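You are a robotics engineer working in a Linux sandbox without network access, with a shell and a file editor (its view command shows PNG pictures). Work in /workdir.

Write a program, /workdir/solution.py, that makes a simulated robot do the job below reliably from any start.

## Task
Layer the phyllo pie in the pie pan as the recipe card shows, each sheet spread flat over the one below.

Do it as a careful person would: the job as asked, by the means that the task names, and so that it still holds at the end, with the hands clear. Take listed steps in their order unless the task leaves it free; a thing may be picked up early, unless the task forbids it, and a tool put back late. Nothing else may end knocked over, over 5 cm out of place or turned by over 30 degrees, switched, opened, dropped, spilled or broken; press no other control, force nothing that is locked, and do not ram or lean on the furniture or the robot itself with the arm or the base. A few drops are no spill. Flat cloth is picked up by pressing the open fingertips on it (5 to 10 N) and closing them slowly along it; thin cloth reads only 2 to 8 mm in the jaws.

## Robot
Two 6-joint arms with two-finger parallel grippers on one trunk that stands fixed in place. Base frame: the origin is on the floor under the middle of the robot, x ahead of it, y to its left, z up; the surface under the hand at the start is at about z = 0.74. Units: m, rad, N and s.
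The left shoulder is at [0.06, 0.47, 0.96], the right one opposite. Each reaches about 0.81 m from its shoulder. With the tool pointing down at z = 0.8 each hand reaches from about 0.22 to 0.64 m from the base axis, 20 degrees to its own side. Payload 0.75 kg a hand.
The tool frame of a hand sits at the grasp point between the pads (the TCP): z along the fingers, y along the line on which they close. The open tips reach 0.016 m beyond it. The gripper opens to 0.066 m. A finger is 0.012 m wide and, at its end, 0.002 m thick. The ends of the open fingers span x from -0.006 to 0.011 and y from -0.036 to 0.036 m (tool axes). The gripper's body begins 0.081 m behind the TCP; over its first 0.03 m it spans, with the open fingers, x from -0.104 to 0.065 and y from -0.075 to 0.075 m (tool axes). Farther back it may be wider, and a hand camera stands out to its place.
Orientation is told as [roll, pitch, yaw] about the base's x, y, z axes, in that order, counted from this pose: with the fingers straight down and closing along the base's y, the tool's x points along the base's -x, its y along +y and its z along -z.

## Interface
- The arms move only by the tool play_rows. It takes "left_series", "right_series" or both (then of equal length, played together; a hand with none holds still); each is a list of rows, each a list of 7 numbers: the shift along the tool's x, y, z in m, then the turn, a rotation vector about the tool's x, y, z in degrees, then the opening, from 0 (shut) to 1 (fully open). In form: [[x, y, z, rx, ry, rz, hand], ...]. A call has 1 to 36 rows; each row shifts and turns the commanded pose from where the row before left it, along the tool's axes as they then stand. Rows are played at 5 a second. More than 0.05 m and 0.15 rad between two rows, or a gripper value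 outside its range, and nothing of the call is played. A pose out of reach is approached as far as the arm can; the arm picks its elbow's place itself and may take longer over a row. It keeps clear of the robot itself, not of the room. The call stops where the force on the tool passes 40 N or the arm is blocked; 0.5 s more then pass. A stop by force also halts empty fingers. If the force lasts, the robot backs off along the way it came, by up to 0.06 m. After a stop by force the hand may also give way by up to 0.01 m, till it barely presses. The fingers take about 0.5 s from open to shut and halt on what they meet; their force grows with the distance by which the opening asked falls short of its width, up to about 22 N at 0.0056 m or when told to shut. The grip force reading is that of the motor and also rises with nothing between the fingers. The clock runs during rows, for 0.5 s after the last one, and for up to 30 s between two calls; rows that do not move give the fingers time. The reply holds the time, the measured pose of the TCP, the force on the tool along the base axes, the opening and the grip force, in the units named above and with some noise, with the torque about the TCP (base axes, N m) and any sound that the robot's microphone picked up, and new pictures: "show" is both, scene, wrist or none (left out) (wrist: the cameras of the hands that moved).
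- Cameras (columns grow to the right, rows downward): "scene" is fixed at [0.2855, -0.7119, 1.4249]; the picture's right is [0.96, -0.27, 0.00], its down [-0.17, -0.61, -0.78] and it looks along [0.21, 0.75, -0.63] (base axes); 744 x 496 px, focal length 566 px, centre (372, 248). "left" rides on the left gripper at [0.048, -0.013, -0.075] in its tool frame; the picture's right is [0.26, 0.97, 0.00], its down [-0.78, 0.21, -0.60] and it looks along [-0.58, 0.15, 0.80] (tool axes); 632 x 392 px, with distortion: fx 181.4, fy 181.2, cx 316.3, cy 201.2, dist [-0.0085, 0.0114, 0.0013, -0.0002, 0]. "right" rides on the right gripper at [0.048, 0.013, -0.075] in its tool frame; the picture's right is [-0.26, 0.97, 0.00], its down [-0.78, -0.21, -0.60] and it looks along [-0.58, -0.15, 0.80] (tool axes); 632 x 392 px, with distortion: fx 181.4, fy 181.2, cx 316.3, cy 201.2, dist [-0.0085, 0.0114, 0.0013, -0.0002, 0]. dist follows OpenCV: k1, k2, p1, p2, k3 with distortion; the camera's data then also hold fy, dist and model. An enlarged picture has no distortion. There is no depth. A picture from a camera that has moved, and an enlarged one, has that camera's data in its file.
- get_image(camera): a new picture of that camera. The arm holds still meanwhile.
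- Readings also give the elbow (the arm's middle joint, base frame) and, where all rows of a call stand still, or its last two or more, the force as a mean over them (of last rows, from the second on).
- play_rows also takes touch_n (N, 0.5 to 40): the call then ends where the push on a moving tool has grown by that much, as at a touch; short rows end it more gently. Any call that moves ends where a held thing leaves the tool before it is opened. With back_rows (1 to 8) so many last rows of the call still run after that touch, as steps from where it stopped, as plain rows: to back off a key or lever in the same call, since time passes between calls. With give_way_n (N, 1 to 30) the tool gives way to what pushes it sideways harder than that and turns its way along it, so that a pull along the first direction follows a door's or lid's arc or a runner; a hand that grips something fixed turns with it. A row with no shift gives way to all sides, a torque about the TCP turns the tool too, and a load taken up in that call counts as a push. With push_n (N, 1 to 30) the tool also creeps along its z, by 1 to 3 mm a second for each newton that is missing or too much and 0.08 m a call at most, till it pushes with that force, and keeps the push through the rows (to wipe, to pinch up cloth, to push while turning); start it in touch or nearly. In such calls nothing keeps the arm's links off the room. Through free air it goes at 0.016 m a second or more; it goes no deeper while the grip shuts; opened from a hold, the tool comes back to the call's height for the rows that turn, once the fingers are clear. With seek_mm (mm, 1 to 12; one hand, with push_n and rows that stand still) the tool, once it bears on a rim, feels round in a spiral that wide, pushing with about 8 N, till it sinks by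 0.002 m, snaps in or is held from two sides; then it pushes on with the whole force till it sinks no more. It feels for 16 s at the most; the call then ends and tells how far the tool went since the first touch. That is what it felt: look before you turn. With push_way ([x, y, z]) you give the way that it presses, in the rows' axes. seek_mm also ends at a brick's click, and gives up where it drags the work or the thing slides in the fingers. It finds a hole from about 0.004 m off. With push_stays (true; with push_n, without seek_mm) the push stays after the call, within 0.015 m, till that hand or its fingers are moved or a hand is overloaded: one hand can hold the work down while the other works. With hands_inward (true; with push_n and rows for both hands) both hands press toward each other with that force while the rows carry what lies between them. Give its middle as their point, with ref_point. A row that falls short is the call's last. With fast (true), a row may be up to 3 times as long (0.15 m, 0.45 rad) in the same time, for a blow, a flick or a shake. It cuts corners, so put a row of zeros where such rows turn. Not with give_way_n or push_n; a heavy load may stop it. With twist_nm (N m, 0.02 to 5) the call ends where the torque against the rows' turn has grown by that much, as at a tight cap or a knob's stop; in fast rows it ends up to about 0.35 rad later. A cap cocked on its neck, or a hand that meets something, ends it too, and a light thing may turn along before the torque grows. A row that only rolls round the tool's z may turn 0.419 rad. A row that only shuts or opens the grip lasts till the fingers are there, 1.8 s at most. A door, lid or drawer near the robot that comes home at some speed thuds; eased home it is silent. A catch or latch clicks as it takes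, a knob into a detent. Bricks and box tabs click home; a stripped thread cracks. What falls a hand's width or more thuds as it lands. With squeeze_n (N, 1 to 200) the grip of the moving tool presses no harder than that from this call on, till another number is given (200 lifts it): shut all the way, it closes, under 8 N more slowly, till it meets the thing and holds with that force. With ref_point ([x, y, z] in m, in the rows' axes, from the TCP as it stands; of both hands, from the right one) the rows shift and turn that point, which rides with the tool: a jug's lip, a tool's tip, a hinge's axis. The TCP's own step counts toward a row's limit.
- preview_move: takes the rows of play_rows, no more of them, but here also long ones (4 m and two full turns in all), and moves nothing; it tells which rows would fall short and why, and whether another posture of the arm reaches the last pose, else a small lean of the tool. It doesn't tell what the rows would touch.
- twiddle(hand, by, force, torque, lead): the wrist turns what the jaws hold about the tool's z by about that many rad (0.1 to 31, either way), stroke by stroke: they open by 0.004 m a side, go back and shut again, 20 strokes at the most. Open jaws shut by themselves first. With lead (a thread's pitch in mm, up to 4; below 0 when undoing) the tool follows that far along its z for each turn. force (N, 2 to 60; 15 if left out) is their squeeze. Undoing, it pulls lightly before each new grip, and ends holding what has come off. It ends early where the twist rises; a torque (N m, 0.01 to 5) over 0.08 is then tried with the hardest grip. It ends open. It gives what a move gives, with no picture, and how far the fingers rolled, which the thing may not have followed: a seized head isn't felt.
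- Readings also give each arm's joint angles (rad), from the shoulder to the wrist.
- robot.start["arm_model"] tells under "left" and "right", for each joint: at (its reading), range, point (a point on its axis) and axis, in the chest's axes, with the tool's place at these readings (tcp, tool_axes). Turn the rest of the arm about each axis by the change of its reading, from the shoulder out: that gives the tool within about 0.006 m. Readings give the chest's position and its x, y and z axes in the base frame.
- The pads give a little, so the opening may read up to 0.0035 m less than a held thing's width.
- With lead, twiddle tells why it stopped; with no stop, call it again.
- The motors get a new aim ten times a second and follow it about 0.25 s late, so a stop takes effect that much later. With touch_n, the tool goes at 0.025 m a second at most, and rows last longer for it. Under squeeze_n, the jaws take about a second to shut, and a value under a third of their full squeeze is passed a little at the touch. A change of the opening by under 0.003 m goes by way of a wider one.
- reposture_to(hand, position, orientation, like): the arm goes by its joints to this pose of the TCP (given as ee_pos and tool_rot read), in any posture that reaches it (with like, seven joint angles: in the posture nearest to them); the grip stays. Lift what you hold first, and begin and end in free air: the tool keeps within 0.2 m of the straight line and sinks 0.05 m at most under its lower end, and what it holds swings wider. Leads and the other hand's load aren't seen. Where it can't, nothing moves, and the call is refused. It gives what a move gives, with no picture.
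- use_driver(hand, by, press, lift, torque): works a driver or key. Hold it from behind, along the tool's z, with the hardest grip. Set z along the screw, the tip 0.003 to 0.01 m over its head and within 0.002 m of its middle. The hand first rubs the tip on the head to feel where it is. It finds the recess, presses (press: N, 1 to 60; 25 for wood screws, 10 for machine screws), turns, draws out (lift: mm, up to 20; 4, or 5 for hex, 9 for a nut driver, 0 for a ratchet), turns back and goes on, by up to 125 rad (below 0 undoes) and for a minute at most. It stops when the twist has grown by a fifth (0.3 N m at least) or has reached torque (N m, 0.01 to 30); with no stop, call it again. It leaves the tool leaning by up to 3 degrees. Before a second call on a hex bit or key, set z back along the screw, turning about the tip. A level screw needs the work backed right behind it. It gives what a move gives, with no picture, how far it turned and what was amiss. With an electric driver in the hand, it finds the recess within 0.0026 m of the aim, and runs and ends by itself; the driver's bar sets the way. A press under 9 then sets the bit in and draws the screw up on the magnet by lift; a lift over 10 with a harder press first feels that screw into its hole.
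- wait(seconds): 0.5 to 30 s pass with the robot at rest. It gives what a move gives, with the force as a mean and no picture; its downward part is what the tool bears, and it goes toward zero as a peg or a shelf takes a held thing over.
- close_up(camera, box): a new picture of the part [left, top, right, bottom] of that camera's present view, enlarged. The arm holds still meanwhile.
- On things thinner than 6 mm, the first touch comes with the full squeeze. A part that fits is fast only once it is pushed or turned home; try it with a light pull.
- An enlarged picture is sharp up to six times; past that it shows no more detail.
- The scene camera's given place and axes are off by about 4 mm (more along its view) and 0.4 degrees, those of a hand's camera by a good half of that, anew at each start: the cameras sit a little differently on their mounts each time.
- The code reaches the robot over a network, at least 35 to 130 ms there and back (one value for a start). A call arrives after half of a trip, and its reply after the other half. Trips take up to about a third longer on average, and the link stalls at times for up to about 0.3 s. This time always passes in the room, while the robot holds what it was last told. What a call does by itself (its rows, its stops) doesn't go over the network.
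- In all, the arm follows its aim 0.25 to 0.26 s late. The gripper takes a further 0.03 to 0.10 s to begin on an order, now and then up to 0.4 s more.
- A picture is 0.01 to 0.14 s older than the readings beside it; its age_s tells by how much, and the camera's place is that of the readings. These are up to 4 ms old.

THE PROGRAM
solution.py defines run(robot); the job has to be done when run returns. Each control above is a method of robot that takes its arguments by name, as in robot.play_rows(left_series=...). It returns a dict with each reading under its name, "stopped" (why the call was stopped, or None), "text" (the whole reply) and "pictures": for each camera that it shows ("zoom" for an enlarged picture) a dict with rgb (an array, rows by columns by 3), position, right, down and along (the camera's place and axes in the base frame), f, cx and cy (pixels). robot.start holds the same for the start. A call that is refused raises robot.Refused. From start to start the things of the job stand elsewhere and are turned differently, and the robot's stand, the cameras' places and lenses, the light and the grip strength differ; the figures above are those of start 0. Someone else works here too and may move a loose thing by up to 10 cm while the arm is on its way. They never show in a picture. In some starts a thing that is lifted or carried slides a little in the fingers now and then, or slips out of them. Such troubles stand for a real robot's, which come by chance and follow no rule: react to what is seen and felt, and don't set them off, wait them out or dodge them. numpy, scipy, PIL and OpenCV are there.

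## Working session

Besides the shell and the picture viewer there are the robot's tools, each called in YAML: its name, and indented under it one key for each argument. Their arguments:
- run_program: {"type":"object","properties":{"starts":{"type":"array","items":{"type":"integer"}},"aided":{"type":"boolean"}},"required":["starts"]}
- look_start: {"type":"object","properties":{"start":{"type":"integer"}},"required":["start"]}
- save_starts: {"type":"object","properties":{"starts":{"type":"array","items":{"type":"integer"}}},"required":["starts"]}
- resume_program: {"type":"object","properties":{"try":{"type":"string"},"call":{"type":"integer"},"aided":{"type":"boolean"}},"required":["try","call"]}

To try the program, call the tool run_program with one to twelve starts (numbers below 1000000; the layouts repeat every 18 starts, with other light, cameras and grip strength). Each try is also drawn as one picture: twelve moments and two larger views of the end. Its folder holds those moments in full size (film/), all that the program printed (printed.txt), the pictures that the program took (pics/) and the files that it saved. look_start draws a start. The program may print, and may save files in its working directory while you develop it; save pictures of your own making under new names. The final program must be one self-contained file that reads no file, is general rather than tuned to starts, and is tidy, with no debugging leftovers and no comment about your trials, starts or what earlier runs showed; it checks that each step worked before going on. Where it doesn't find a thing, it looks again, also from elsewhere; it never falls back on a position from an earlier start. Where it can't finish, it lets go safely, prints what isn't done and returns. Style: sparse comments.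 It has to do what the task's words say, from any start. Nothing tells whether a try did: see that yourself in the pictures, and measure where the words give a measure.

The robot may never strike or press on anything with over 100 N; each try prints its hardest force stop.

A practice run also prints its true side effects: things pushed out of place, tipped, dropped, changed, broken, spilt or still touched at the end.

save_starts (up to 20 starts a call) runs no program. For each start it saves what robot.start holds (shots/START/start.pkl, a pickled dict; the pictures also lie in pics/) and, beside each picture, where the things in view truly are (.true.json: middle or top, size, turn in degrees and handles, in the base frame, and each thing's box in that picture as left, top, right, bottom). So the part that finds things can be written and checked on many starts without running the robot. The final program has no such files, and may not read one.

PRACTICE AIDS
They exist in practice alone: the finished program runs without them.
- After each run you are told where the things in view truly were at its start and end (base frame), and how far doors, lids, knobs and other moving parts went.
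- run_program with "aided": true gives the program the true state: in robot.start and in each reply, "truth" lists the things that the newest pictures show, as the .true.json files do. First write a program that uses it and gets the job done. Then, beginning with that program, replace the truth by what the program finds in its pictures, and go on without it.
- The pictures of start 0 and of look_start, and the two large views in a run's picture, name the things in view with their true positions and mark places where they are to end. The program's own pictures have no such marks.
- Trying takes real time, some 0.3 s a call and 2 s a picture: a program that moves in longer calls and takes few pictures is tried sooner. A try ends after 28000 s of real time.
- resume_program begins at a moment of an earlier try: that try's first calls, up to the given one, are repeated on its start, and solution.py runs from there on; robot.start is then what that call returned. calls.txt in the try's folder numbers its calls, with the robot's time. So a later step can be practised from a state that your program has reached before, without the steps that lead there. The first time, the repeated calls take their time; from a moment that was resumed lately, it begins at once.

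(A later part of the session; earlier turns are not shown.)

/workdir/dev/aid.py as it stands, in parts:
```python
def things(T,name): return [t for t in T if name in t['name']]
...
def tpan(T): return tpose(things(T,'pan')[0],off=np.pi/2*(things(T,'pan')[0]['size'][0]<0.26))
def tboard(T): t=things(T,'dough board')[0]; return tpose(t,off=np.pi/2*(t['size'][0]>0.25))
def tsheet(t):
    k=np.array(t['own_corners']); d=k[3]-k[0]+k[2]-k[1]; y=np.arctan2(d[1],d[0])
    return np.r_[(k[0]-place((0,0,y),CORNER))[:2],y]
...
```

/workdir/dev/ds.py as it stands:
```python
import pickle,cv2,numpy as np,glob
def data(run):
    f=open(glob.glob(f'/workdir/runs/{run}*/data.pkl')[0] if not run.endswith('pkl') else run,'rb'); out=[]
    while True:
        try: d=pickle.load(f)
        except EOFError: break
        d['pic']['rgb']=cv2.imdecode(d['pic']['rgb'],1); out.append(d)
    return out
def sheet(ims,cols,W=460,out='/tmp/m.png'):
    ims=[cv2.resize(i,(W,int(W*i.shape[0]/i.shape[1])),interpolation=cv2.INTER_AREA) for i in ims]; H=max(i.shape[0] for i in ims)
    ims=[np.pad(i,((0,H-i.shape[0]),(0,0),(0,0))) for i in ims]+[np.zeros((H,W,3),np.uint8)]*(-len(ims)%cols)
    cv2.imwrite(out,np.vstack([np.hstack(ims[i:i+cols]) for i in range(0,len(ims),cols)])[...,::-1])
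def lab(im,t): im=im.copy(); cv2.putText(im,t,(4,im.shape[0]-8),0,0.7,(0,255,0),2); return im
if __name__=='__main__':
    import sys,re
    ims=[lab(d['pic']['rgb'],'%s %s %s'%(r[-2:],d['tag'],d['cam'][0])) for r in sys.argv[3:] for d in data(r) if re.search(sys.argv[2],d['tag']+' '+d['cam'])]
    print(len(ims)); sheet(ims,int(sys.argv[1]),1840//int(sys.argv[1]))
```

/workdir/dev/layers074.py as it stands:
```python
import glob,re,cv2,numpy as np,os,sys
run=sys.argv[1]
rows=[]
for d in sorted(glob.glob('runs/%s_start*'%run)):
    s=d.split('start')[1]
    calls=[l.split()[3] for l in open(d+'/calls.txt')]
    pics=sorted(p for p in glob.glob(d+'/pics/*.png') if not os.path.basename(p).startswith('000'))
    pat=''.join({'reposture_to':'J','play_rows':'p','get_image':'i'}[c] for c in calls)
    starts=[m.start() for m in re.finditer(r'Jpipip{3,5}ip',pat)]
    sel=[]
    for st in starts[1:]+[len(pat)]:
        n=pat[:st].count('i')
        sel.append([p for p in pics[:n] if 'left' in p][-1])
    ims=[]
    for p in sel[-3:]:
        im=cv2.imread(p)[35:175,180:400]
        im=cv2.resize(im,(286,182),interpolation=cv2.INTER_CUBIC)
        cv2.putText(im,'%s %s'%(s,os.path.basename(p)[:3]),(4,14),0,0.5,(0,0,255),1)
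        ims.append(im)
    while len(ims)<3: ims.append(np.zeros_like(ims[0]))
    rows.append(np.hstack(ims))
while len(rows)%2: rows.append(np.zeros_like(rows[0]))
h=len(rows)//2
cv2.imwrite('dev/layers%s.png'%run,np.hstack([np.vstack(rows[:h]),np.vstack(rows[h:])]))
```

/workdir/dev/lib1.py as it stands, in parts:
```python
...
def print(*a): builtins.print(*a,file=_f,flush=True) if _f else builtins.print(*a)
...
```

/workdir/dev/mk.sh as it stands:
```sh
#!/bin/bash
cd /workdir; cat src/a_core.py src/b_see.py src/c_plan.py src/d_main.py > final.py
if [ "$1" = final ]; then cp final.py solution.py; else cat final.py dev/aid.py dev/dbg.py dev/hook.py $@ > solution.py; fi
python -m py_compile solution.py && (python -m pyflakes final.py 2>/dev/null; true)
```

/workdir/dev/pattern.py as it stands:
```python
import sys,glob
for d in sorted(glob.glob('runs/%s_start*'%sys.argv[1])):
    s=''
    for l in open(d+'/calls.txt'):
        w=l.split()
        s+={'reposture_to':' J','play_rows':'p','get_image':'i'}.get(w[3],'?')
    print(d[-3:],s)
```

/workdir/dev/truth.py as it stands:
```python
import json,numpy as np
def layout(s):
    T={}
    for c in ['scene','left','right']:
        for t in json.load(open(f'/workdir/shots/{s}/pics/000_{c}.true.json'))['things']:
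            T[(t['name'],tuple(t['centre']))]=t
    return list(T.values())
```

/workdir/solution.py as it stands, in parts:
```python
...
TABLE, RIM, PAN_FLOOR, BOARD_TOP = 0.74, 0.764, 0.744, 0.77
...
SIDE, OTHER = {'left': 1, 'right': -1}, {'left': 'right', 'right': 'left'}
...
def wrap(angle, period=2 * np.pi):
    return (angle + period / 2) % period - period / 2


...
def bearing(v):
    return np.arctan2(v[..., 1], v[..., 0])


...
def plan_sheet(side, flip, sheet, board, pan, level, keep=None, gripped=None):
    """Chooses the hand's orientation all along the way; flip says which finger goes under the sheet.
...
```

View /workdir/dev/f254.png

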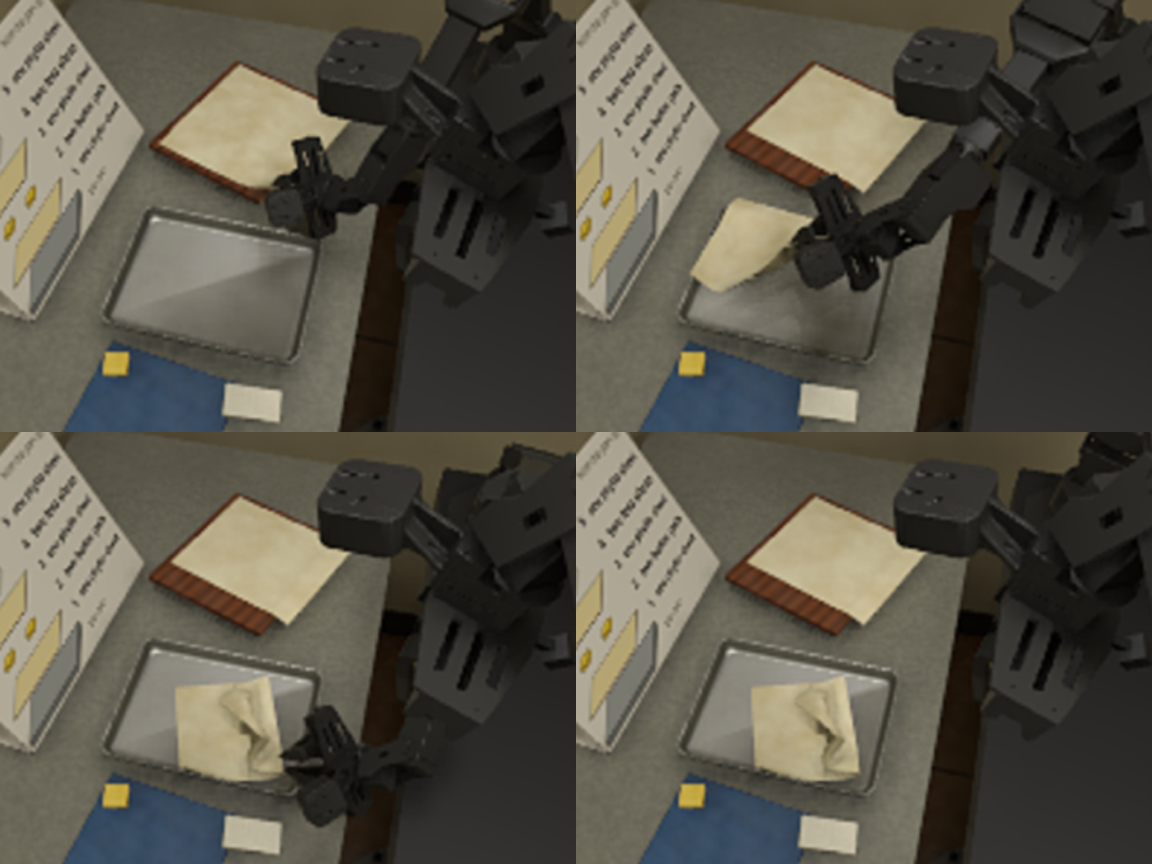

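```bash
cd /workdir && cat > dev/p32.py <<'E'
exec(open('/workdir/dev/off.py').read())
dg=np.degrees
for L in range(int(sys.argv[1]),18,2):
    T=layout(L); pan,board=tpan(T),tboard(T); S=sorted([tsheet(t) for t in things(T,'sheet') if 'own_corners' in t],key=lambda p:-p[1])
    out=[]
    for sd in SIDE:
        for f in (1,-1):
            p=plan_sheet(sd,f,S[0],board,pan,PAN_FLOOR)
            a,b=p.axes[1][:,2],p.axes[-1][:,2]
            st,sw=dg(np.arcsin(-a[2])),dg(wrap(bearing(b)-bearing(a)))
            rk=p.cost-3*p.flip+7*max(st-60,0)+3*max(abs(sw)-30,0)
            out.append((rk,'%s%+d c%.0f r%.0f st%.0f az%.0f sw%.0f'%(sd[0],f,p.cost,rk,st,dg(bearing(a)),sw)))
    out.sort()
    print(L,'yaw %.0f'%dg(S[0][2]-pan[2]),' | '.join(o[1] for o in out[:3]),flush=True)
E
(OMP_NUM_THREADS=1 timeout 70 python3 dev/p32.py 0 > /tmp/a0 2>&1 &  OMP_NUM_THREADS=1 timeout 70 python3 dev/p32.py 1 > /tmp/a1 2>&1; wait); cat /tmp/a0 /tmp/a1 | sort -n; grep -n "SLOTS =" -A2 solution.py
```

```text
0 yaw -20 r+1 c7 r4 st35 az-23 sw18 | r-1 c7 r10 st35 az-11 sw18 | l+1 c96 r93 st30 az-95 sw18
1 yaw -8 l+1 c15 r12 st51 az-77 sw12 | r+1 c43 r40 st58 az19 sw18 | l-1 c84 r87 st35 az-77 sw0
2 yaw -21 r+1 c4 r1 st40 az-31 sw18 | r-1 c8 r11 st40 az-37 sw18 | l+1 c273 r270 st25 az-55 sw18
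3 yaw 15 r+1 c10 r7 st35 az13 sw-18 | r-1 c10 r13 st35 az13 sw-18 | l+1 c673 r670 st30 az-53 sw-12
4 yaw 9 l+1 c13 r10 st51 az-63 sw-6 | r+1 c32 r29 st35 az33 sw-6 | l-1 c55 r58 st51 az-15 sw-12
5 yaw 2 l+1 c30 r27 st40 az-80 sw0 | r+1 c24 r112 st73 az-2 sw-18 | l-1 c168 r171 st40 az-68 sw-6
6 yaw -24 l+1 c27 r24 st51 az-93 sw24 | l-1 c23 r26 st45 az-51 sw18 | r+1 c22 r73 st35 az-27 sw48
7 yaw 11 r+1 c24 r21 st40 az13 sw0 | l+1 c33 r30 st40 az-71 sw-6 | r-1 c30 r33 st40 az19 sw0
8 yaw -1 r+1 c5 r2 st40 az-13 sw0 | r-1 c6 r9 st35 az-7 sw0 | l+1 c326 r323 st25 az-55 sw0
9 yaw -13 r+1 c9 r6 st35 az2 sw12 | l+1 c11 r8 st45 az-70 sw12 | l-1 c8 r11 st45 az-22 sw12
10 yaw -12 l+1 c11 r8 st45 az-65 sw6 | l-1 c7 r10 st35 az-17 sw12 | r+1 c46 r43 st30 az19 sw18
11 yaw 13 r+1 c14 r11 st40 az23 sw-18 | r-1 c14 r17 st40 az23 sw-18 | l+1 c121 r118 st30 az-55 sw-18
12 yaw -14 l-1 c28 r31 st45 az-36 sw18 | l+1 c60 r57 st58 az-84 sw18 | r+1 c44 r95 st35 az12 sw48
13 yaw 20 l+1 c16 r13 st51 az-60 sw-18 | l-1 c20 r23 st40 az6 sw-24 | r+1 c268 r265 st58 az78 sw-24
14 yaw 2 l+1 c10 r7 st51 az-70 sw0 | l-1 c9 r12 st35 az-10 sw-6 | r+1 c30 r27 st30 az32 sw0
15 yaw 17 l+1 c18 r15 st45 az-75 sw-12 | r+1 c54 r51 st58 az33 sw-12 | l-1 c162 r165 st51 az-51 sw-30
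16 yaw -2 l+1 c10 r7 st35 az-82 sw0 | r+1 c28 r25 st45 az26 sw0 | l-1 c88 r91 st45 az-76 sw-6
17 yaw 0 r+1 c6 r3 st40 az-34 sw0 | r-1 c15 r18 st51 az-34 sw-6 | l+1 c401 r398 st25 az-64 sw-6
928:SLOTS = {'butter': ((0, 0.052), (0, -0.052)), 'feta': ((0.06, 0), (-0.06, 0))}
929-GRIPPED = {'butter': (0.029, 0.036), 'feta': (0.035, 0.0445)}
930-TRIES, CRAMPED = 5, 70
```

```bash
cd /workdir && cp -r src dev/old/src_080 && cp solution.py dev/old/solution_080.py && sed -i "s/'butter': ((0, 0.052), (0, -0.052))/'butter': ((0, 0.048), (0, -0.041))/" src/*.py && bash dev/mk.sh final && diff solution.py dev/old/solution_080.py; md5sum solution.py
```

```text
928c928
< SLOTS = {'butter': ((0, 0.048), (0, -0.041)), 'feta': ((0.06, 0), (-0.06, 0))}
---
> SLOTS = {'butter': ((0, 0.052), (0, -0.052)), 'feta': ((0.06, 0), (-0.06, 0))}
d906ff3cea3dc93ae6d64e12fa138c1f  solution.py
```

run_program:
  starts: [270,271,272,274,295,279,282,283,321,312,273,287]

```text
start 270: the program ran to its end; ended at 244 s after 143 calls; force stops 0; side effects: none; picture: runs/081_start270/film.png
truly, at the start (base frame, m): half phyllo sheet middle [0.427, -0.329, 0.77], its own corners [[0.341, -0.206, 0.763], [0.284, -0.375, 0.763], [0.514, -0.452, 0.77], [0.57, -0.283, 0.77]], 100% lying open; half phyllo sheet middle [0.438, -0.296, 0.77], its own corners [[0.352, -0.173, 0.762], [0.295, -0.342, 0.763], [0.525, -0.419, 0.771], [0.581, -0.25, 0.77]], 100% lying open; half phyllo sheet middle [0.449, -0.263, 0.77], its own corners [[0.363, -0.14, 0.762], [0.306, -0.309, 0.764], [0.536, -0.385, 0.771], [0.592, -0.217, 0.77]], 100% lying open; butter pat middle [0.549, 0.219, 0.753], turned -139.0 degrees; butter pat middle [0.591, 0.323, 0.749], turned 65.0 degrees;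 feta slice middle [0.331, 0.189, 0.745], turned 46.0 degrees; feta slice middle [0.307, 0.293, 0.745], turned -49.0 degrees; pie pan middle [0.462, -0.002, 0.752], turned -89.0 degrees; dough board middle [0.457, -0.302, 0.755], turned -109.0 degrees; filling board middle [0.48, 0.272, 0.744], turned -65.0 degrees
truly, at the end (base frame, m): half phyllo sheet middle [0.459, -0.008, 0.754], its own corners [[0.342, 0.085, 0.751], [0.336, -0.093, 0.745], [0.576, -0.1, 0.745], [0.582, 0.076, 0.745]], 100% lying open; half phyllo sheet middle [0.459, -0.005, 0.747], its own corners [[0.345, 0.085, 0.746], [0.34, -0.091, 0.744], [0.575, -0.097, 0.744], [0.578, 0.081, 0.745]], 100% lying open; half phyllo sheet middle [0.466, -0.004, 0.744], its own corners [[0.344, 0.085, 0.746], [0.345, -0.093, 0.744], [0.588, -0.092, 0.744], [0.587, 0.086, 0.744]], 100% lying open; pie pan middle [0.462, -0.002, 0.752], turned -89.0 degrees
The pie is layered.

start 271: the program ran to its end; ended at 273 s after 158 calls; force stops 0; side effects: none; picture: runs/081_start271/film.png
truly, at the start (base frame, m): half phyllo sheet middle [0.375, -0.255, 0.77], its own corners [[0.277, -0.142, 0.763], [0.238, -0.316, 0.763], [0.474, -0.368, 0.77], [0.513, -0.195, 0.77]], 100% lying open; half phyllo sheet middle [0.382, -0.221, 0.77], its own corners [[0.285, -0.108, 0.762], [0.245, -0.281, 0.763], [0.481, -0.334, 0.771], [0.52, -0.161, 0.77]], 100% lying open; half phyllo sheet middle [0.39, -0.187, 0.77], its own corners [[0.292, -0.074, 0.762], [0.253, -0.247, 0.764], [0.489, -0.3, 0.771], [0.528, -0.126, 0.77]], 100% lying open; butter pat middle [0.505, 0.251, 0.745], turned -68.0 degrees; butter pat middle [0.462, 0.521, 0.75], turned -144.0 degrees; feta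 slice middle [0.348, 0.401, 0.753], turned 136.0 degrees; feta slice middle [0.341, 0.512, 0.753], turned 45.0 degrees; pie pan middle [0.414, 0.084, 0.752], turned -95.0 degrees; dough board middle [0.402, -0.225, 0.755], turned -103.0 degrees; filling board middle [0.377, 0.412, 0.744], turned -94.0 degrees; recipe card middle [0.729, 0.039, 0.873], turned -84.0 degrees
truly, at the end (base frame, m): half phyllo sheet middle [0.416, 0.091, 0.755], its own corners [[0.296, 0.181, 0.757], [0.295, 0.004, 0.745], [0.535, 0.0, 0.745], [0.537, 0.178, 0.744]], 100% lying open; half phyllo sheet middle [0.408, 0.087, 0.748], its own corners [[0.297, 0.183, 0.758], [0.283, 0.007, 0.744], [0.519, -0.011, 0.745], [0.532, 0.167, 0.744]], 100% lying open; half phyllo sheet middle [0.423, 0.079, 0.744], its own corners [[0.307, 0.174, 0.751], [0.297, -0.003, 0.744], [0.54, -0.016, 0.744], [0.549, 0.162, 0.744]], 100% lying open; pie pan middle [0.414, 0.084, 0.752], turned -95.0 degrees
The pie is layered.

start 272: the program ran to its end; ended at 255 s after 145 calls; force stops 0; side effects: none; picture: runs/081_start272/film.png
truly, at the start (base frame, m): half phyllo sheet middle [0.453, -0.386, 0.77], its own corners [[0.371, -0.26, 0.763], [0.309, -0.427, 0.763], [0.535, -0.512, 0.77], [0.598, -0.345, 0.77]], 100% lying open; half phyllo sheet middle [0.465, -0.353, 0.77], its own corners [[0.384, -0.228, 0.762], [0.321, -0.394, 0.763], [0.548, -0.479, 0.771], [0.61, -0.312, 0.77]], 100% lying open; half phyllo sheet middle [0.477, -0.32, 0.77], its own corners [[0.396, -0.195, 0.762], [0.333, -0.361, 0.764], [0.56, -0.446, 0.771], [0.622, -0.28, 0.77]], 100% lying open; butter pat middle [0.304, 0.285, 0.745], turned 121.0 degrees; butter pat middle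 [0.556, 0.135, 0.753], turned 13.0 degrees; feta slice middle [0.357, 0.146, 0.751], turned -82.0 degrees; feta slice middle [0.428, 0.342, 0.75], turned -125.0 degrees; pie pan middle [0.455, -0.034, 0.752], turned -90.0 degrees; filling board middle [0.489, 0.208, 0.744], turned -97.0 degrees; dough board middle [0.484, -0.36, 0.755], turned -111.0 degrees
truly, at the end (base frame, m): half phyllo sheet middle [0.457, -0.036, 0.754], its own corners [[0.336, 0.053, 0.749], [0.337, -0.124, 0.753], [0.577, -0.124, 0.755], [0.577, 0.053, 0.745]], 100% lying open; half phyllo sheet middle [0.455, -0.039, 0.748], its own corners [[0.342, 0.057, 0.749], [0.333, -0.12, 0.753], [0.568, -0.133, 0.756], [0.576, 0.044, 0.745]], 100% lying open; half phyllo sheet middle [0.459, -0.039, 0.744], its own corners [[0.342, 0.054, 0.744], [0.335, -0.12, 0.744], [0.577, -0.133, 0.746], [0.584, 0.044, 0.744]], 100% lying open; pie pan middle [0.455, -0.034, 0.752], turned -90.0 degrees
The pie is layered.

start 274: the program ran to its end; ended at 253 s after 144 calls; force stops 0; side effects: none; picture: runs/081_start274/film.png
truly, at the start (base frame, m): half phyllo sheet middle [0.448, -0.257, 0.77], its own corners [[0.317, -0.184, 0.763], [0.339, -0.36, 0.763], [0.579, -0.33, 0.77], [0.557, -0.153, 0.77]], 100% lying open; half phyllo sheet middle [0.443, -0.222, 0.77], its own corners [[0.313, -0.149, 0.762], [0.335, -0.325, 0.763], [0.575, -0.295, 0.771], [0.553, -0.119, 0.77]], 100% lying open; half phyllo sheet middle [0.439, -0.187, 0.77], its own corners [[0.309, -0.114, 0.762], [0.331, -0.291, 0.764], [0.571, -0.26, 0.771], [0.548, -0.084, 0.77]], 100% lying open; butter pat middle [0.503, 0.251, 0.753], turned 78.0 degrees; butter pat middle [0.529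, 0.296, 0.753], turned 130.0 degrees; feta slice middle [0.575, 0.424, 0.753], turned 29.0 degrees; feta slice middle [0.314, 0.313, 0.745], turned 118.0 degrees; pie pan middle [0.451, 0.083, 0.752], turned -92.0 degrees; dough board middle [0.463, -0.22, 0.755], turned -83.0 degrees; filling board middle [0.486, 0.369, 0.744], turned -123.0 degrees
truly, at the end (base frame, m): half phyllo sheet middle [0.454, 0.079, 0.756], its own corners [[0.34, 0.175, 0.756], [0.332, -0.002, 0.744], [0.567, -0.017, 0.744], [0.581, 0.16, 0.751]], 100% lying open; half phyllo sheet middle [0.464, 0.102, 0.75], its own corners [[0.335, 0.171, 0.754], [0.36, -0.003, 0.754], [0.59, 0.032, 0.76], [0.57, 0.201, 0.773]], 100% lying open; half phyllo sheet middle [0.444, 0.088, 0.744], its own corners [[0.325, 0.179, 0.744], [0.321, 0.001, 0.744], [0.564, -0.004, 0.744], [0.567, 0.174, 0.744]], 100% lying open; pie pan middle [0.451, 0.083, 0.752], turned -92.0 degrees
The pie is layered.

start 295: the program ran to its end; ended at 275 s after 158 calls; force stops 0; side effects: none; picture: runs/081_start295/film.png
truly, at the start (base frame, m): half phyllo sheet middle [0.467, -0.316, 0.77], its own corners [[0.326, -0.266, 0.763], [0.378, -0.436, 0.763], [0.609, -0.366, 0.77], [0.558, -0.196, 0.77]], 100% lying open; half phyllo sheet middle [0.457, -0.283, 0.77], its own corners [[0.317, -0.232, 0.762], [0.367, -0.403, 0.763], [0.599, -0.333, 0.771], [0.548, -0.163, 0.77]], 100% lying open; half phyllo sheet middle [0.447, -0.249, 0.77], its own corners [[0.306, -0.199, 0.762], [0.357, -0.369, 0.764], [0.589, -0.299, 0.771], [0.538, -0.129, 0.77]], 100% lying open; butter pat middle [0.365, 0.248, 0.745], turned 52.0 degrees; butter pat middle [0.49, 0.256, 0.753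], turned -131.0 degrees; feta slice middle [0.443, 0.485, 0.745], turned 97.0 degrees; feta slice middle [0.648, 0.344, 0.75], turned -1.0 degrees; pie pan middle [0.434, 0.039, 0.752], turned -84.0 degrees; dough board middle [0.476, -0.277, 0.755], turned -73.0 degrees; filling board middle [0.524, 0.347, 0.744], turned -82.0 degrees
truly, at the end (base frame, m): half phyllo sheet middle [0.422, 0.038, 0.754], its own corners [[0.298, 0.108, 0.776], [0.313, -0.063, 0.744], [0.551, -0.037, 0.745], [0.533, 0.138, 0.744]], 100% lying open; half phyllo sheet middle [0.424, 0.047, 0.748], its own corners [[0.299, 0.111, 0.77], [0.324, -0.061, 0.744], [0.555, -0.021, 0.745], [0.526, 0.155, 0.744]], 100% lying open; half phyllo sheet middle [0.441, 0.033, 0.744], its own corners [[0.315, 0.112, 0.75], [0.326, -0.064, 0.744], [0.568, -0.048, 0.744], [0.556, 0.13, 0.744]], 100% lying open; pie pan middle [0.434, 0.039, 0.752], turned -84.0 degrees
The pie is layered.

start 279: the program ran to its end; ended at 62 s after 48 calls; force stops 0; side effects: none; picture: runs/081_start279/film.png
truly, at the start (base frame, m): half phyllo sheet middle [0.42, -0.274, 0.77], its own corners [[0.321, -0.162, 0.763], [0.283, -0.336, 0.763], [0.519, -0.387, 0.77], [0.557, -0.213, 0.77]], 100% lying open; half phyllo sheet middle [0.427, -0.24, 0.77], its own corners [[0.328, -0.128, 0.762], [0.29, -0.301, 0.763], [0.527, -0.353, 0.771], [0.564, -0.179, 0.77]], 100% lying open; half phyllo sheet middle [0.434, -0.206, 0.77], its own corners [[0.336, -0.093, 0.762], [0.298, -0.267, 0.764], [0.534, -0.318, 0.771], [0.572, -0.144, 0.77]], 100% lying open; butter pat middle [0.422, 0.287, 0.753], turned 123.0 degrees; butter pat middle [0.341, 0.454, 0.749], turned 131.0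 degrees; feta slice middle [0.561, 0.405, 0.75], turned 12.0 degrees; feta slice middle [0.541, 0.29, 0.753], turned 178.0 degrees; pie pan middle [0.492, 0.048, 0.752], turned -89.0 degrees; dough board middle [0.446, -0.244, 0.755], turned -102.0 degrees; filling board middle [0.45, 0.359, 0.744], turned -75.0 degrees
truly, at the end (base frame, m): half phyllo sheet middle [0.419, -0.274, 0.77], its own corners [[0.321, -0.161, 0.762], [0.283, -0.335, 0.763], [0.519, -0.387, 0.77], [0.557, -0.213, 0.77]], 100% lying open; half phyllo sheet middle [0.427, -0.24, 0.77], its own corners [[0.329, -0.127, 0.761], [0.29, -0.301, 0.763], [0.526, -0.352, 0.771], [0.564, -0.178, 0.77]], 100% lying open; half phyllo sheet middle [0.42, 0.079, 0.754], its own corners [[0.387, 0.144, 0.79], [0.435, 0.013, 0.79], [0.507, -0.01, 0.744], [0.511, 0.158, 0.765]], 62% lying open; butter pat middle [0.422, 0.287, 0.753], turned 123.0 degrees; butter pat middle [0.341, 0.454, 0.749], turned 131.0 degrees; feta slice middle [0.561, 0.405, 0.75], turned 12.0 degrees; feta slice middle [0.541, 0.29, 0.753], turned 178.0 degrees; pie pan middle [0.492, 0.048, 0.752], turned -89.0 degrees
Stopped: cannot see the sheet lie spread in the pan. Not done: sheet, butter, sheet, feta, sheet.

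start 282: the program ran to its end; ended at 261 s after 146 calls; force stops 0; side effects: none; picture: runs/081_start282/film.png
truly, at the start (base frame, m): half phyllo sheet middle [0.41, -0.205, 0.77], its own corners [[0.315, -0.09, 0.763], [0.271, -0.262, 0.763], [0.505, -0.322, 0.77], [0.549, -0.149, 0.77]], 100% lying open; half phyllo sheet middle [0.418, -0.172, 0.77], its own corners [[0.324, -0.056, 0.762], [0.279, -0.228, 0.763], [0.514, -0.288, 0.771], [0.558, -0.115, 0.77]], 100% lying open; half phyllo sheet middle [0.427, -0.138, 0.77], its own corners [[0.332, -0.022, 0.762], [0.288, -0.194, 0.764], [0.522, -0.254, 0.771], [0.566, -0.081, 0.77]], 100% lying open; butter pat middle [0.361, 0.54, 0.753], turned -16.0 degrees; butter pat middle [0.265, 0.289, 0.745], turned -98.0 degrees; feta slice middle [0.438, 0.556, 0.753], turned 153.0 degrees; feta slice middle [0.423, 0.345, 0.751], turned -144.0 degrees; pie pan middle [0.4, 0.123, 0.752], turned 90.0 degrees; filling board middle [0.398, 0.458, 0.744], turned -76.0 degrees; dough board middle [0.438, -0.176, 0.755], turned -104.0 degrees; recipe card middle [0.726, 0.161, 0.873], turned -84.0 degrees
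truly, at the end (base frame, m): half phyllo sheet middle [0.399, 0.124, 0.759], its own corners [[0.276, 0.204, 0.778], [0.281, 0.033, 0.747], [0.522, 0.039, 0.753], [0.516, 0.215, 0.774]], 100% lying open; half phyllo sheet middle [0.394, 0.117, 0.751], its own corners [[0.284, 0.204, 0.774], [0.273, 0.032, 0.747], [0.51, 0.027, 0.752], [0.512, 0.2, 0.765]], 98% lying open; half phyllo sheet middle [0.409, 0.123, 0.745], its own corners [[0.281, 0.19, 0.763], [0.303, 0.017, 0.744], [0.538, 0.054, 0.744], [0.515, 0.229, 0.744]], 100% lying open; pie pan middle [0.399, 0.123, 0.752], turned 90.0 degrees
The pie is layered.

start 283: the program ran to its end; ended at 255 s after 143 calls; force stops 0; side effects: none; picture: runs/081_start283/film.png
truly, at the start (base frame, m): half phyllo sheet middle [0.479, -0.186, 0.77], its own corners [[0.339, -0.133, 0.763], [0.387, -0.304, 0.763], [0.62, -0.239, 0.77], [0.572, -0.067, 0.77]], 100% lying open; half phyllo sheet middle [0.47, -0.152, 0.77], its own corners [[0.33, -0.099, 0.762], [0.378, -0.27, 0.763], [0.611, -0.205, 0.771], [0.562, -0.033, 0.77]], 100% lying open; half phyllo sheet middle [0.46, -0.118, 0.77], its own corners [[0.32, -0.065, 0.762], [0.368, -0.237, 0.764], [0.601, -0.171, 0.771], [0.553, 0.0, 0.77]], 100% lying open; butter pat middle [0.391, 0.333, 0.753], turned -59.0 degrees; butter pat middle [0.378, 0.539, 0.749], turned 2.0 degrees; feta slice middle [0.311, 0.43, 0.753], turned 143.0 degrees; feta slice middle [0.435, 0.435, 0.753], turned -124.0 degrees; pie pan middle [0.45, 0.163, 0.752], turned -94.0 degrees; filling board middle [0.372, 0.422, 0.744], turned -91.0 degrees; dough board middle [0.489, -0.147, 0.755], turned -74.0 degrees
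truly, at the end (base frame, m): half phyllo sheet middle [0.457, 0.172, 0.754], its own corners [[0.335, 0.255, 0.758], [0.34, 0.08, 0.745], [0.581, 0.088, 0.746], [0.572, 0.262, 0.758]], 100% lying open; half phyllo sheet middle [0.454, 0.165, 0.748], its own corners [[0.338, 0.254, 0.756], [0.336, 0.077, 0.744], [0.57, 0.073, 0.747], [0.575, 0.251, 0.745]], 100% lying open; half phyllo sheet middle [0.45, 0.155, 0.744], its own corners [[0.345, 0.258, 0.758], [0.316, 0.085, 0.744], [0.556, 0.049, 0.745], [0.583, 0.225, 0.744]], 100% lying open; pie pan middle [0.45, 0.163, 0.752], turned -94.0 degrees
The pie is layered.

start 321: the program ran to its end; ended at 274 s after 147 calls; force stops 0; side effects: none; picture: runs/081_start321/film.png
truly, at the start (base frame, m): half phyllo sheet middle [0.429, -0.299, 0.77], its own corners [[0.291, -0.24, 0.763], [0.333, -0.413, 0.763], [0.568, -0.357, 0.77], [0.526, -0.184, 0.77]], 100% lying open; half phyllo sheet middle [0.421, -0.265, 0.77], its own corners [[0.284, -0.206, 0.762], [0.324, -0.379, 0.763], [0.56, -0.323, 0.771], [0.518, -0.15, 0.77]], 100% lying open; half phyllo sheet middle [0.413, -0.231, 0.77], its own corners [[0.275, -0.172, 0.762], [0.316, -0.345, 0.764], [0.552, -0.289, 0.771], [0.51, -0.116, 0.77]], 100% lying open; butter pat middle [0.603, 0.35, 0.751], turned 75.0 degrees; butter pat middle [0.307, 0.343, 0.745], turned -123.0 degrees; feta slice middle [0.409, 0.363, 0.753], turned 157.0 degrees; feta slice middle [0.528, 0.264, 0.753], turned 94.0 degrees; pie pan middle [0.444, 0.071, 0.752], turned -94.0 degrees; dough board middle [0.44, -0.26, 0.755], turned -77.0 degrees; filling board middle [0.489, 0.357, 0.744], turned -115.0 degrees; recipe card middle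 [0.767, 0.033, 0.873], turned -90.0 degrees
truly, at the end (base frame, m): half phyllo sheet middle [0.445, 0.078, 0.755], its own corners [[0.324, 0.166, 0.755], [0.325, -0.01, 0.744], [0.566, -0.009, 0.745], [0.563, 0.167, 0.744]], 100% lying open; half phyllo sheet middle [0.436, 0.069, 0.748], its own corners [[0.338, 0.178, 0.755], [0.303, 0.005, 0.744], [0.537, -0.04, 0.744], [0.567, 0.136, 0.745]], 100% lying open; half phyllo sheet middle [0.454, 0.069, 0.744], its own corners [[0.341, 0.166, 0.752], [0.326, -0.01, 0.744], [0.569, -0.029, 0.744], [0.582, 0.149, 0.744]], 100% lying open; pie pan middle [0.444, 0.071, 0.752], turned -94.0 degrees
The pie is layered.

start 312: the program ran to its end; ended at 249 s after 146 calls; force stops 0; side effects: none; picture: runs/081_start312/film.png
truly, at the start (base frame, m): half phyllo sheet middle [0.429, -0.298, 0.77], its own corners [[0.354, -0.169, 0.763], [0.284, -0.333, 0.763], [0.506, -0.428, 0.77], [0.576, -0.264, 0.77]], 100% lying open; half phyllo sheet middle [0.443, -0.266, 0.77], its own corners [[0.368, -0.137, 0.762], [0.297, -0.301, 0.763], [0.52, -0.396, 0.771], [0.59, -0.232, 0.77]], 100% lying open; half phyllo sheet middle [0.457, -0.234, 0.77], its own corners [[0.381, -0.105, 0.762], [0.311, -0.268, 0.764], [0.533, -0.364, 0.771], [0.603, -0.2, 0.77]], 100% lying open; butter pat middle [0.442, 0.459, 0.745], turned -168.0 degrees; butter pat middle [0.336, 0.234, 0.745], turned -144.0 degrees; feta slice middle [0.513, 0.338, 0.753], turned 178.0 degrees; feta slice middle [0.306, 0.332, 0.745], turned -75.0 degrees; pie pan middle [0.418, 0.052, 0.752], turned -89.0 degrees; dough board middle [0.461, -0.274, 0.755], turned -113.0 degrees; filling board middle [0.511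, 0.304, 0.744], turned -94.0 degrees; recipe card middle [0.77, 0.14, 0.873], turned -90.0 degrees
truly, at the end (base frame, m): half phyllo sheet middle [0.414, 0.058, 0.755], its own corners [[0.29, 0.143, 0.75], [0.296, -0.034, 0.749], [0.536, -0.027, 0.745], [0.531, 0.149, 0.745]], 100% lying open; half phyllo sheet middle [0.413, 0.055, 0.747], its own corners [[0.295, 0.144, 0.747], [0.295, -0.034, 0.745], [0.532, -0.032, 0.744], [0.53, 0.146, 0.745]], 100% lying open; half phyllo sheet middle [0.42, 0.057, 0.744], its own corners [[0.3, 0.146, 0.744], [0.299, -0.032, 0.744], [0.542, -0.032, 0.744], [0.541, 0.146, 0.744]], 100% lying open; pie pan middle [0.418, 0.052, 0.752], turned -89.0 degrees
The pie is layered.

start 273: the program ran to its end; ended at 274 s after 160 calls; force stops 0; side effects: none; picture: runs/081_start273/film.png
truly, at the start (base frame, m): half phyllo sheet middle [0.517, -0.382, 0.77], its own corners [[0.376, -0.333, 0.763], [0.429, -0.503, 0.763], [0.66, -0.431, 0.77], [0.607, -0.261, 0.77]], 100% lying open; half phyllo sheet middle [0.507, -0.349, 0.77], its own corners [[0.366, -0.299, 0.762], [0.418, -0.469, 0.763], [0.649, -0.398, 0.771], [0.597, -0.228, 0.77]], 100% lying open; half phyllo sheet middle [0.497, -0.315, 0.77], its own corners [[0.356, -0.266, 0.762], [0.408, -0.436, 0.764], [0.639, -0.364, 0.771], [0.586, -0.194, 0.77]], 100% lying open; butter pat middle [0.624, 0.325, 0.753], turned 116.0 degrees; butter pat middle [0.519, 0.259, 0.753], turned 132.0 degrees; feta slice middle [0.625, 0.245, 0.753], turned 126.0 degrees; feta slice middle [0.362, 0.304, 0.745], turned -155.0 degrees; pie pan middle [0.516, -0.031, 0.752], turned -88.0 degrees; filling board middle [0.553, 0.24, 0.744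], turned -85.0 degrees; dough board middle [0.526, -0.343, 0.755], turned -73.0 degrees
truly, at the end (base frame, m): half phyllo sheet middle [0.519, -0.03, 0.754], its own corners [[0.393, 0.048, 0.752], [0.407, -0.128, 0.745], [0.646, -0.109, 0.745], [0.631, 0.067, 0.745]], 100% lying open; half phyllo sheet middle [0.518, -0.041, 0.747], its own corners [[0.4, 0.047, 0.751], [0.4, -0.13, 0.744], [0.636, -0.131, 0.744], [0.637, 0.047, 0.746]], 100% lying open; half phyllo sheet middle [0.533, -0.035, 0.744], its own corners [[0.412, 0.054, 0.745], [0.411, -0.124, 0.744], [0.654, -0.124, 0.744], [0.653, 0.054, 0.753]], 100% lying open; pie pan middle [0.516, -0.031, 0.752], turned -88.0 degrees
The pie is layered.

start 287: the program ran to its end; ended at 252 s after 142 calls; force stops 0; side effects: none; picture: runs/081_start287/film.png
truly, at the start (base frame, m): half phyllo sheet middle [0.418, -0.413, 0.77], its own corners [[0.307, -0.313, 0.763], [0.289, -0.49, 0.763], [0.53, -0.514, 0.77], [0.548, -0.337, 0.77]], 100% lying open; half phyllo sheet middle [0.422, -0.379, 0.77], its own corners [[0.311, -0.278, 0.762], [0.293, -0.455, 0.763], [0.533, -0.48, 0.771], [0.551, -0.302, 0.77]], 100% lying open; half phyllo sheet middle [0.425, -0.344, 0.77], its own corners [[0.315, -0.243, 0.762], [0.296, -0.42, 0.764], [0.537, -0.445, 0.771], [0.555, -0.268, 0.77]], 100% lying open; butter pat middle [0.504, 0.109, 0.749], turned 24.0 degrees; butter pat middle [0.353, 0.167, 0.745], turned -41.0 degrees; feta slice middle [0.483, 0.372, 0.75], turned 106.0 degrees; feta slice middle [0.616, 0.34, 0.75], turned -137.0 degrees; pie pan middle [0.412, -0.073, 0.752], turned -96.0 degrees; filling board middle [0.519, 0.228, 0.744], turned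 -103.0 degrees; dough board middle [0.442, -0.381, 0.755], turned -96.0 degrees
truly, at the end (base frame, m): half phyllo sheet middle [0.416, -0.065, 0.755], its own corners [[0.299, 0.018, 0.778], [0.298, -0.156, 0.745], [0.539, -0.151, 0.749], [0.532, 0.023, 0.757]], 100% lying open; half phyllo sheet middle [0.414, -0.07, 0.748], its own corners [[0.298, 0.017, 0.762], [0.295, -0.157, 0.744], [0.532, -0.159, 0.748], [0.533, 0.018, 0.745]], 100% lying open; half phyllo sheet middle [0.423, -0.072, 0.745], its own corners [[0.303, 0.014, 0.758], [0.302, -0.161, 0.744], [0.544, -0.159, 0.752], [0.545, 0.018, 0.744]], 100% lying open; pie pan middle [0.412, -0.073, 0.752], turned -96.0 degrees
The pie is layered.
```

```bash
cd /workdir && python3 dev/pattern.py 081; python3 dev/layers074.py 081; ls runs/081_start279/pics | grep png | tr '\n' ' '; python3 - <<'E'
import cv2,glob,numpy as np
def crop(f):
    i=cv2.imread(f); h,w=i.shape[:2]
    return cv2.resize(i[int(.1*h):int(.8*h),int(.25*w):int(.8*w)],None,fx=1.3,fy=1.3,interpolation=cv2.INTER_CUBIC)
fs=sorted(glob.glob('runs/081_start279/film/*'))[4:7]+[sorted(glob.glob('runs/081_start%d/film/*'%s))[-1] for s in (274,282,295)]
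print(fs)
ims=[crop(f) for f in fs]
cv2.imwrite('dev/f279.png',np.vstack([np.hstack(ims[:3]),np.hstack(ims[3:])]))
E
```

```text
270  Jp Jpii Jpipippppipppppp Jpiiii Jpipipppppppp Jpii Jpipippppppppp Jpiiii Jpipippppipppppp Jpiiii Jpipipppppppp Jpii Jpipipppppppp Jpiiii Jpipippppipppppp Jpii
271  Jp Jpii Jpipippppipppppp Jpiiii Jpipipppppppp Jpii Jpipipppppppp Jpiiii Jpipippppipppppp Jpiiii Jpipip Jp Jpii Jpipipppppppp Jpii Jpipipppppppp Jpii Jp Jpii Jpipippppipppppp Jpii
272  Jp Jpii Jpipippppipppppp Jpiiii Jpipippppppppp Jpii Jpipipppppppp Jpiiii Jpipippppipppppp Jpiiii Jpipipppppppppp Jpii Jpipipppppppp Jpiiii Jpipippppipppppp Jpii
273  Jp Jpii Jpipippppipppppp Jpiiii Jpipippppppppp Jpii Jpipipppppppp Jpiiii Jpipippppipppppp Jpiiii Jpipip Jp Jpii Jpipippppppppp Jpii Jpipipppppppp Jpii Jp Jpii Jpipippppipppppp Jpii
274  Jp Jpii Jpipippppipppppp Jpiiii Jpipipppppppp Jpii Jpipipppppppppp Jpiiii Jpipippppipppppp Jpiiii Jpipipppppppp Jpii Jpipipppppppp Jpiiii Jpipippppipppppp Jpii
279  Jp Jpii Jpipippppipppppp Jpii Jp Jpii Jp Jpii Jp Jpii Jp Jp
282  Jp Jpii Jpipippppipppppp Jpiiii Jpipippppppppp Jpii Jpipippppppppp Jpiiii Jpipippppipppppp Jpiiii Jpipippppppppp Jpii Jpipippppppppp Jpiiii Jpipippppipppppp Jpii
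283  Jp Jpii Jpipippppipppppp Jpiiii Jpipipppppppp Jpii Jpipippppppppp Jpiiii Jpipippppipppppp Jpiiii Jpipipppppppp Jpii Jpipipppppppp Jpiiii Jpipippppipppppp Jpii
287  Jp Jpii Jpipippppipppppp Jpiiii Jpipipppppppp Jpii Jpipipppppppp Jpiiii Jpipippppipppppp Jpiiii Jpipipppppppp Jpii Jpipipppppppp Jpiiii Jpipippppipppppp Jpii
295  Jp Jpii Jpipippppipppppp Jpiiii Jpipipppppppp Jpii Jpipipppppppp Jpiiii Jpipippppipppppp Jpiiii Jpipip Jp Jpii Jpipipppppppp Jpii Jpipipppppppp Jpii Jp Jpii Jpipippppipppppp Jpii
312  Jp Jpii Jpipippppipppppp Jpiiii Jpipippppppppp Jpii Jpipippppppppp Jpiiii Jpipippppipppppp Jpiiii Jpipippppppppp Jpii Jpipippppppppp Jpiiii Jpipippppipppppp Jpii
321  Jp Jpii Jpipippppipppppp Jpiiii Jpipippppppppp Jpii Jpipippppppppp Jpiiii Jpipippppipppppp Jpiiii Jpipipppppppppp Jpii Jpipippppppppp Jpiiii Jpipippppipppppp Jpii
000_left.png 000_right.png 000_scene.png 005_left.png 006_right.png 011_left.png 013_left.png 020_right.png 032_left.png 033_right.png 038_left.png 039_right.png 045_left.png 046_right.png 052_left.png 053_right.png ['runs/081_start279/film/04_22s.png', 'runs/081_start279/film/05_31s.png', 'runs/081_start279/film/06_36s.png', 'runs/081_start274/film/11_253s.png', 'runs/081_start282/film/11_261s.png', 'runs/081_start295/film/11_275s.png']
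```

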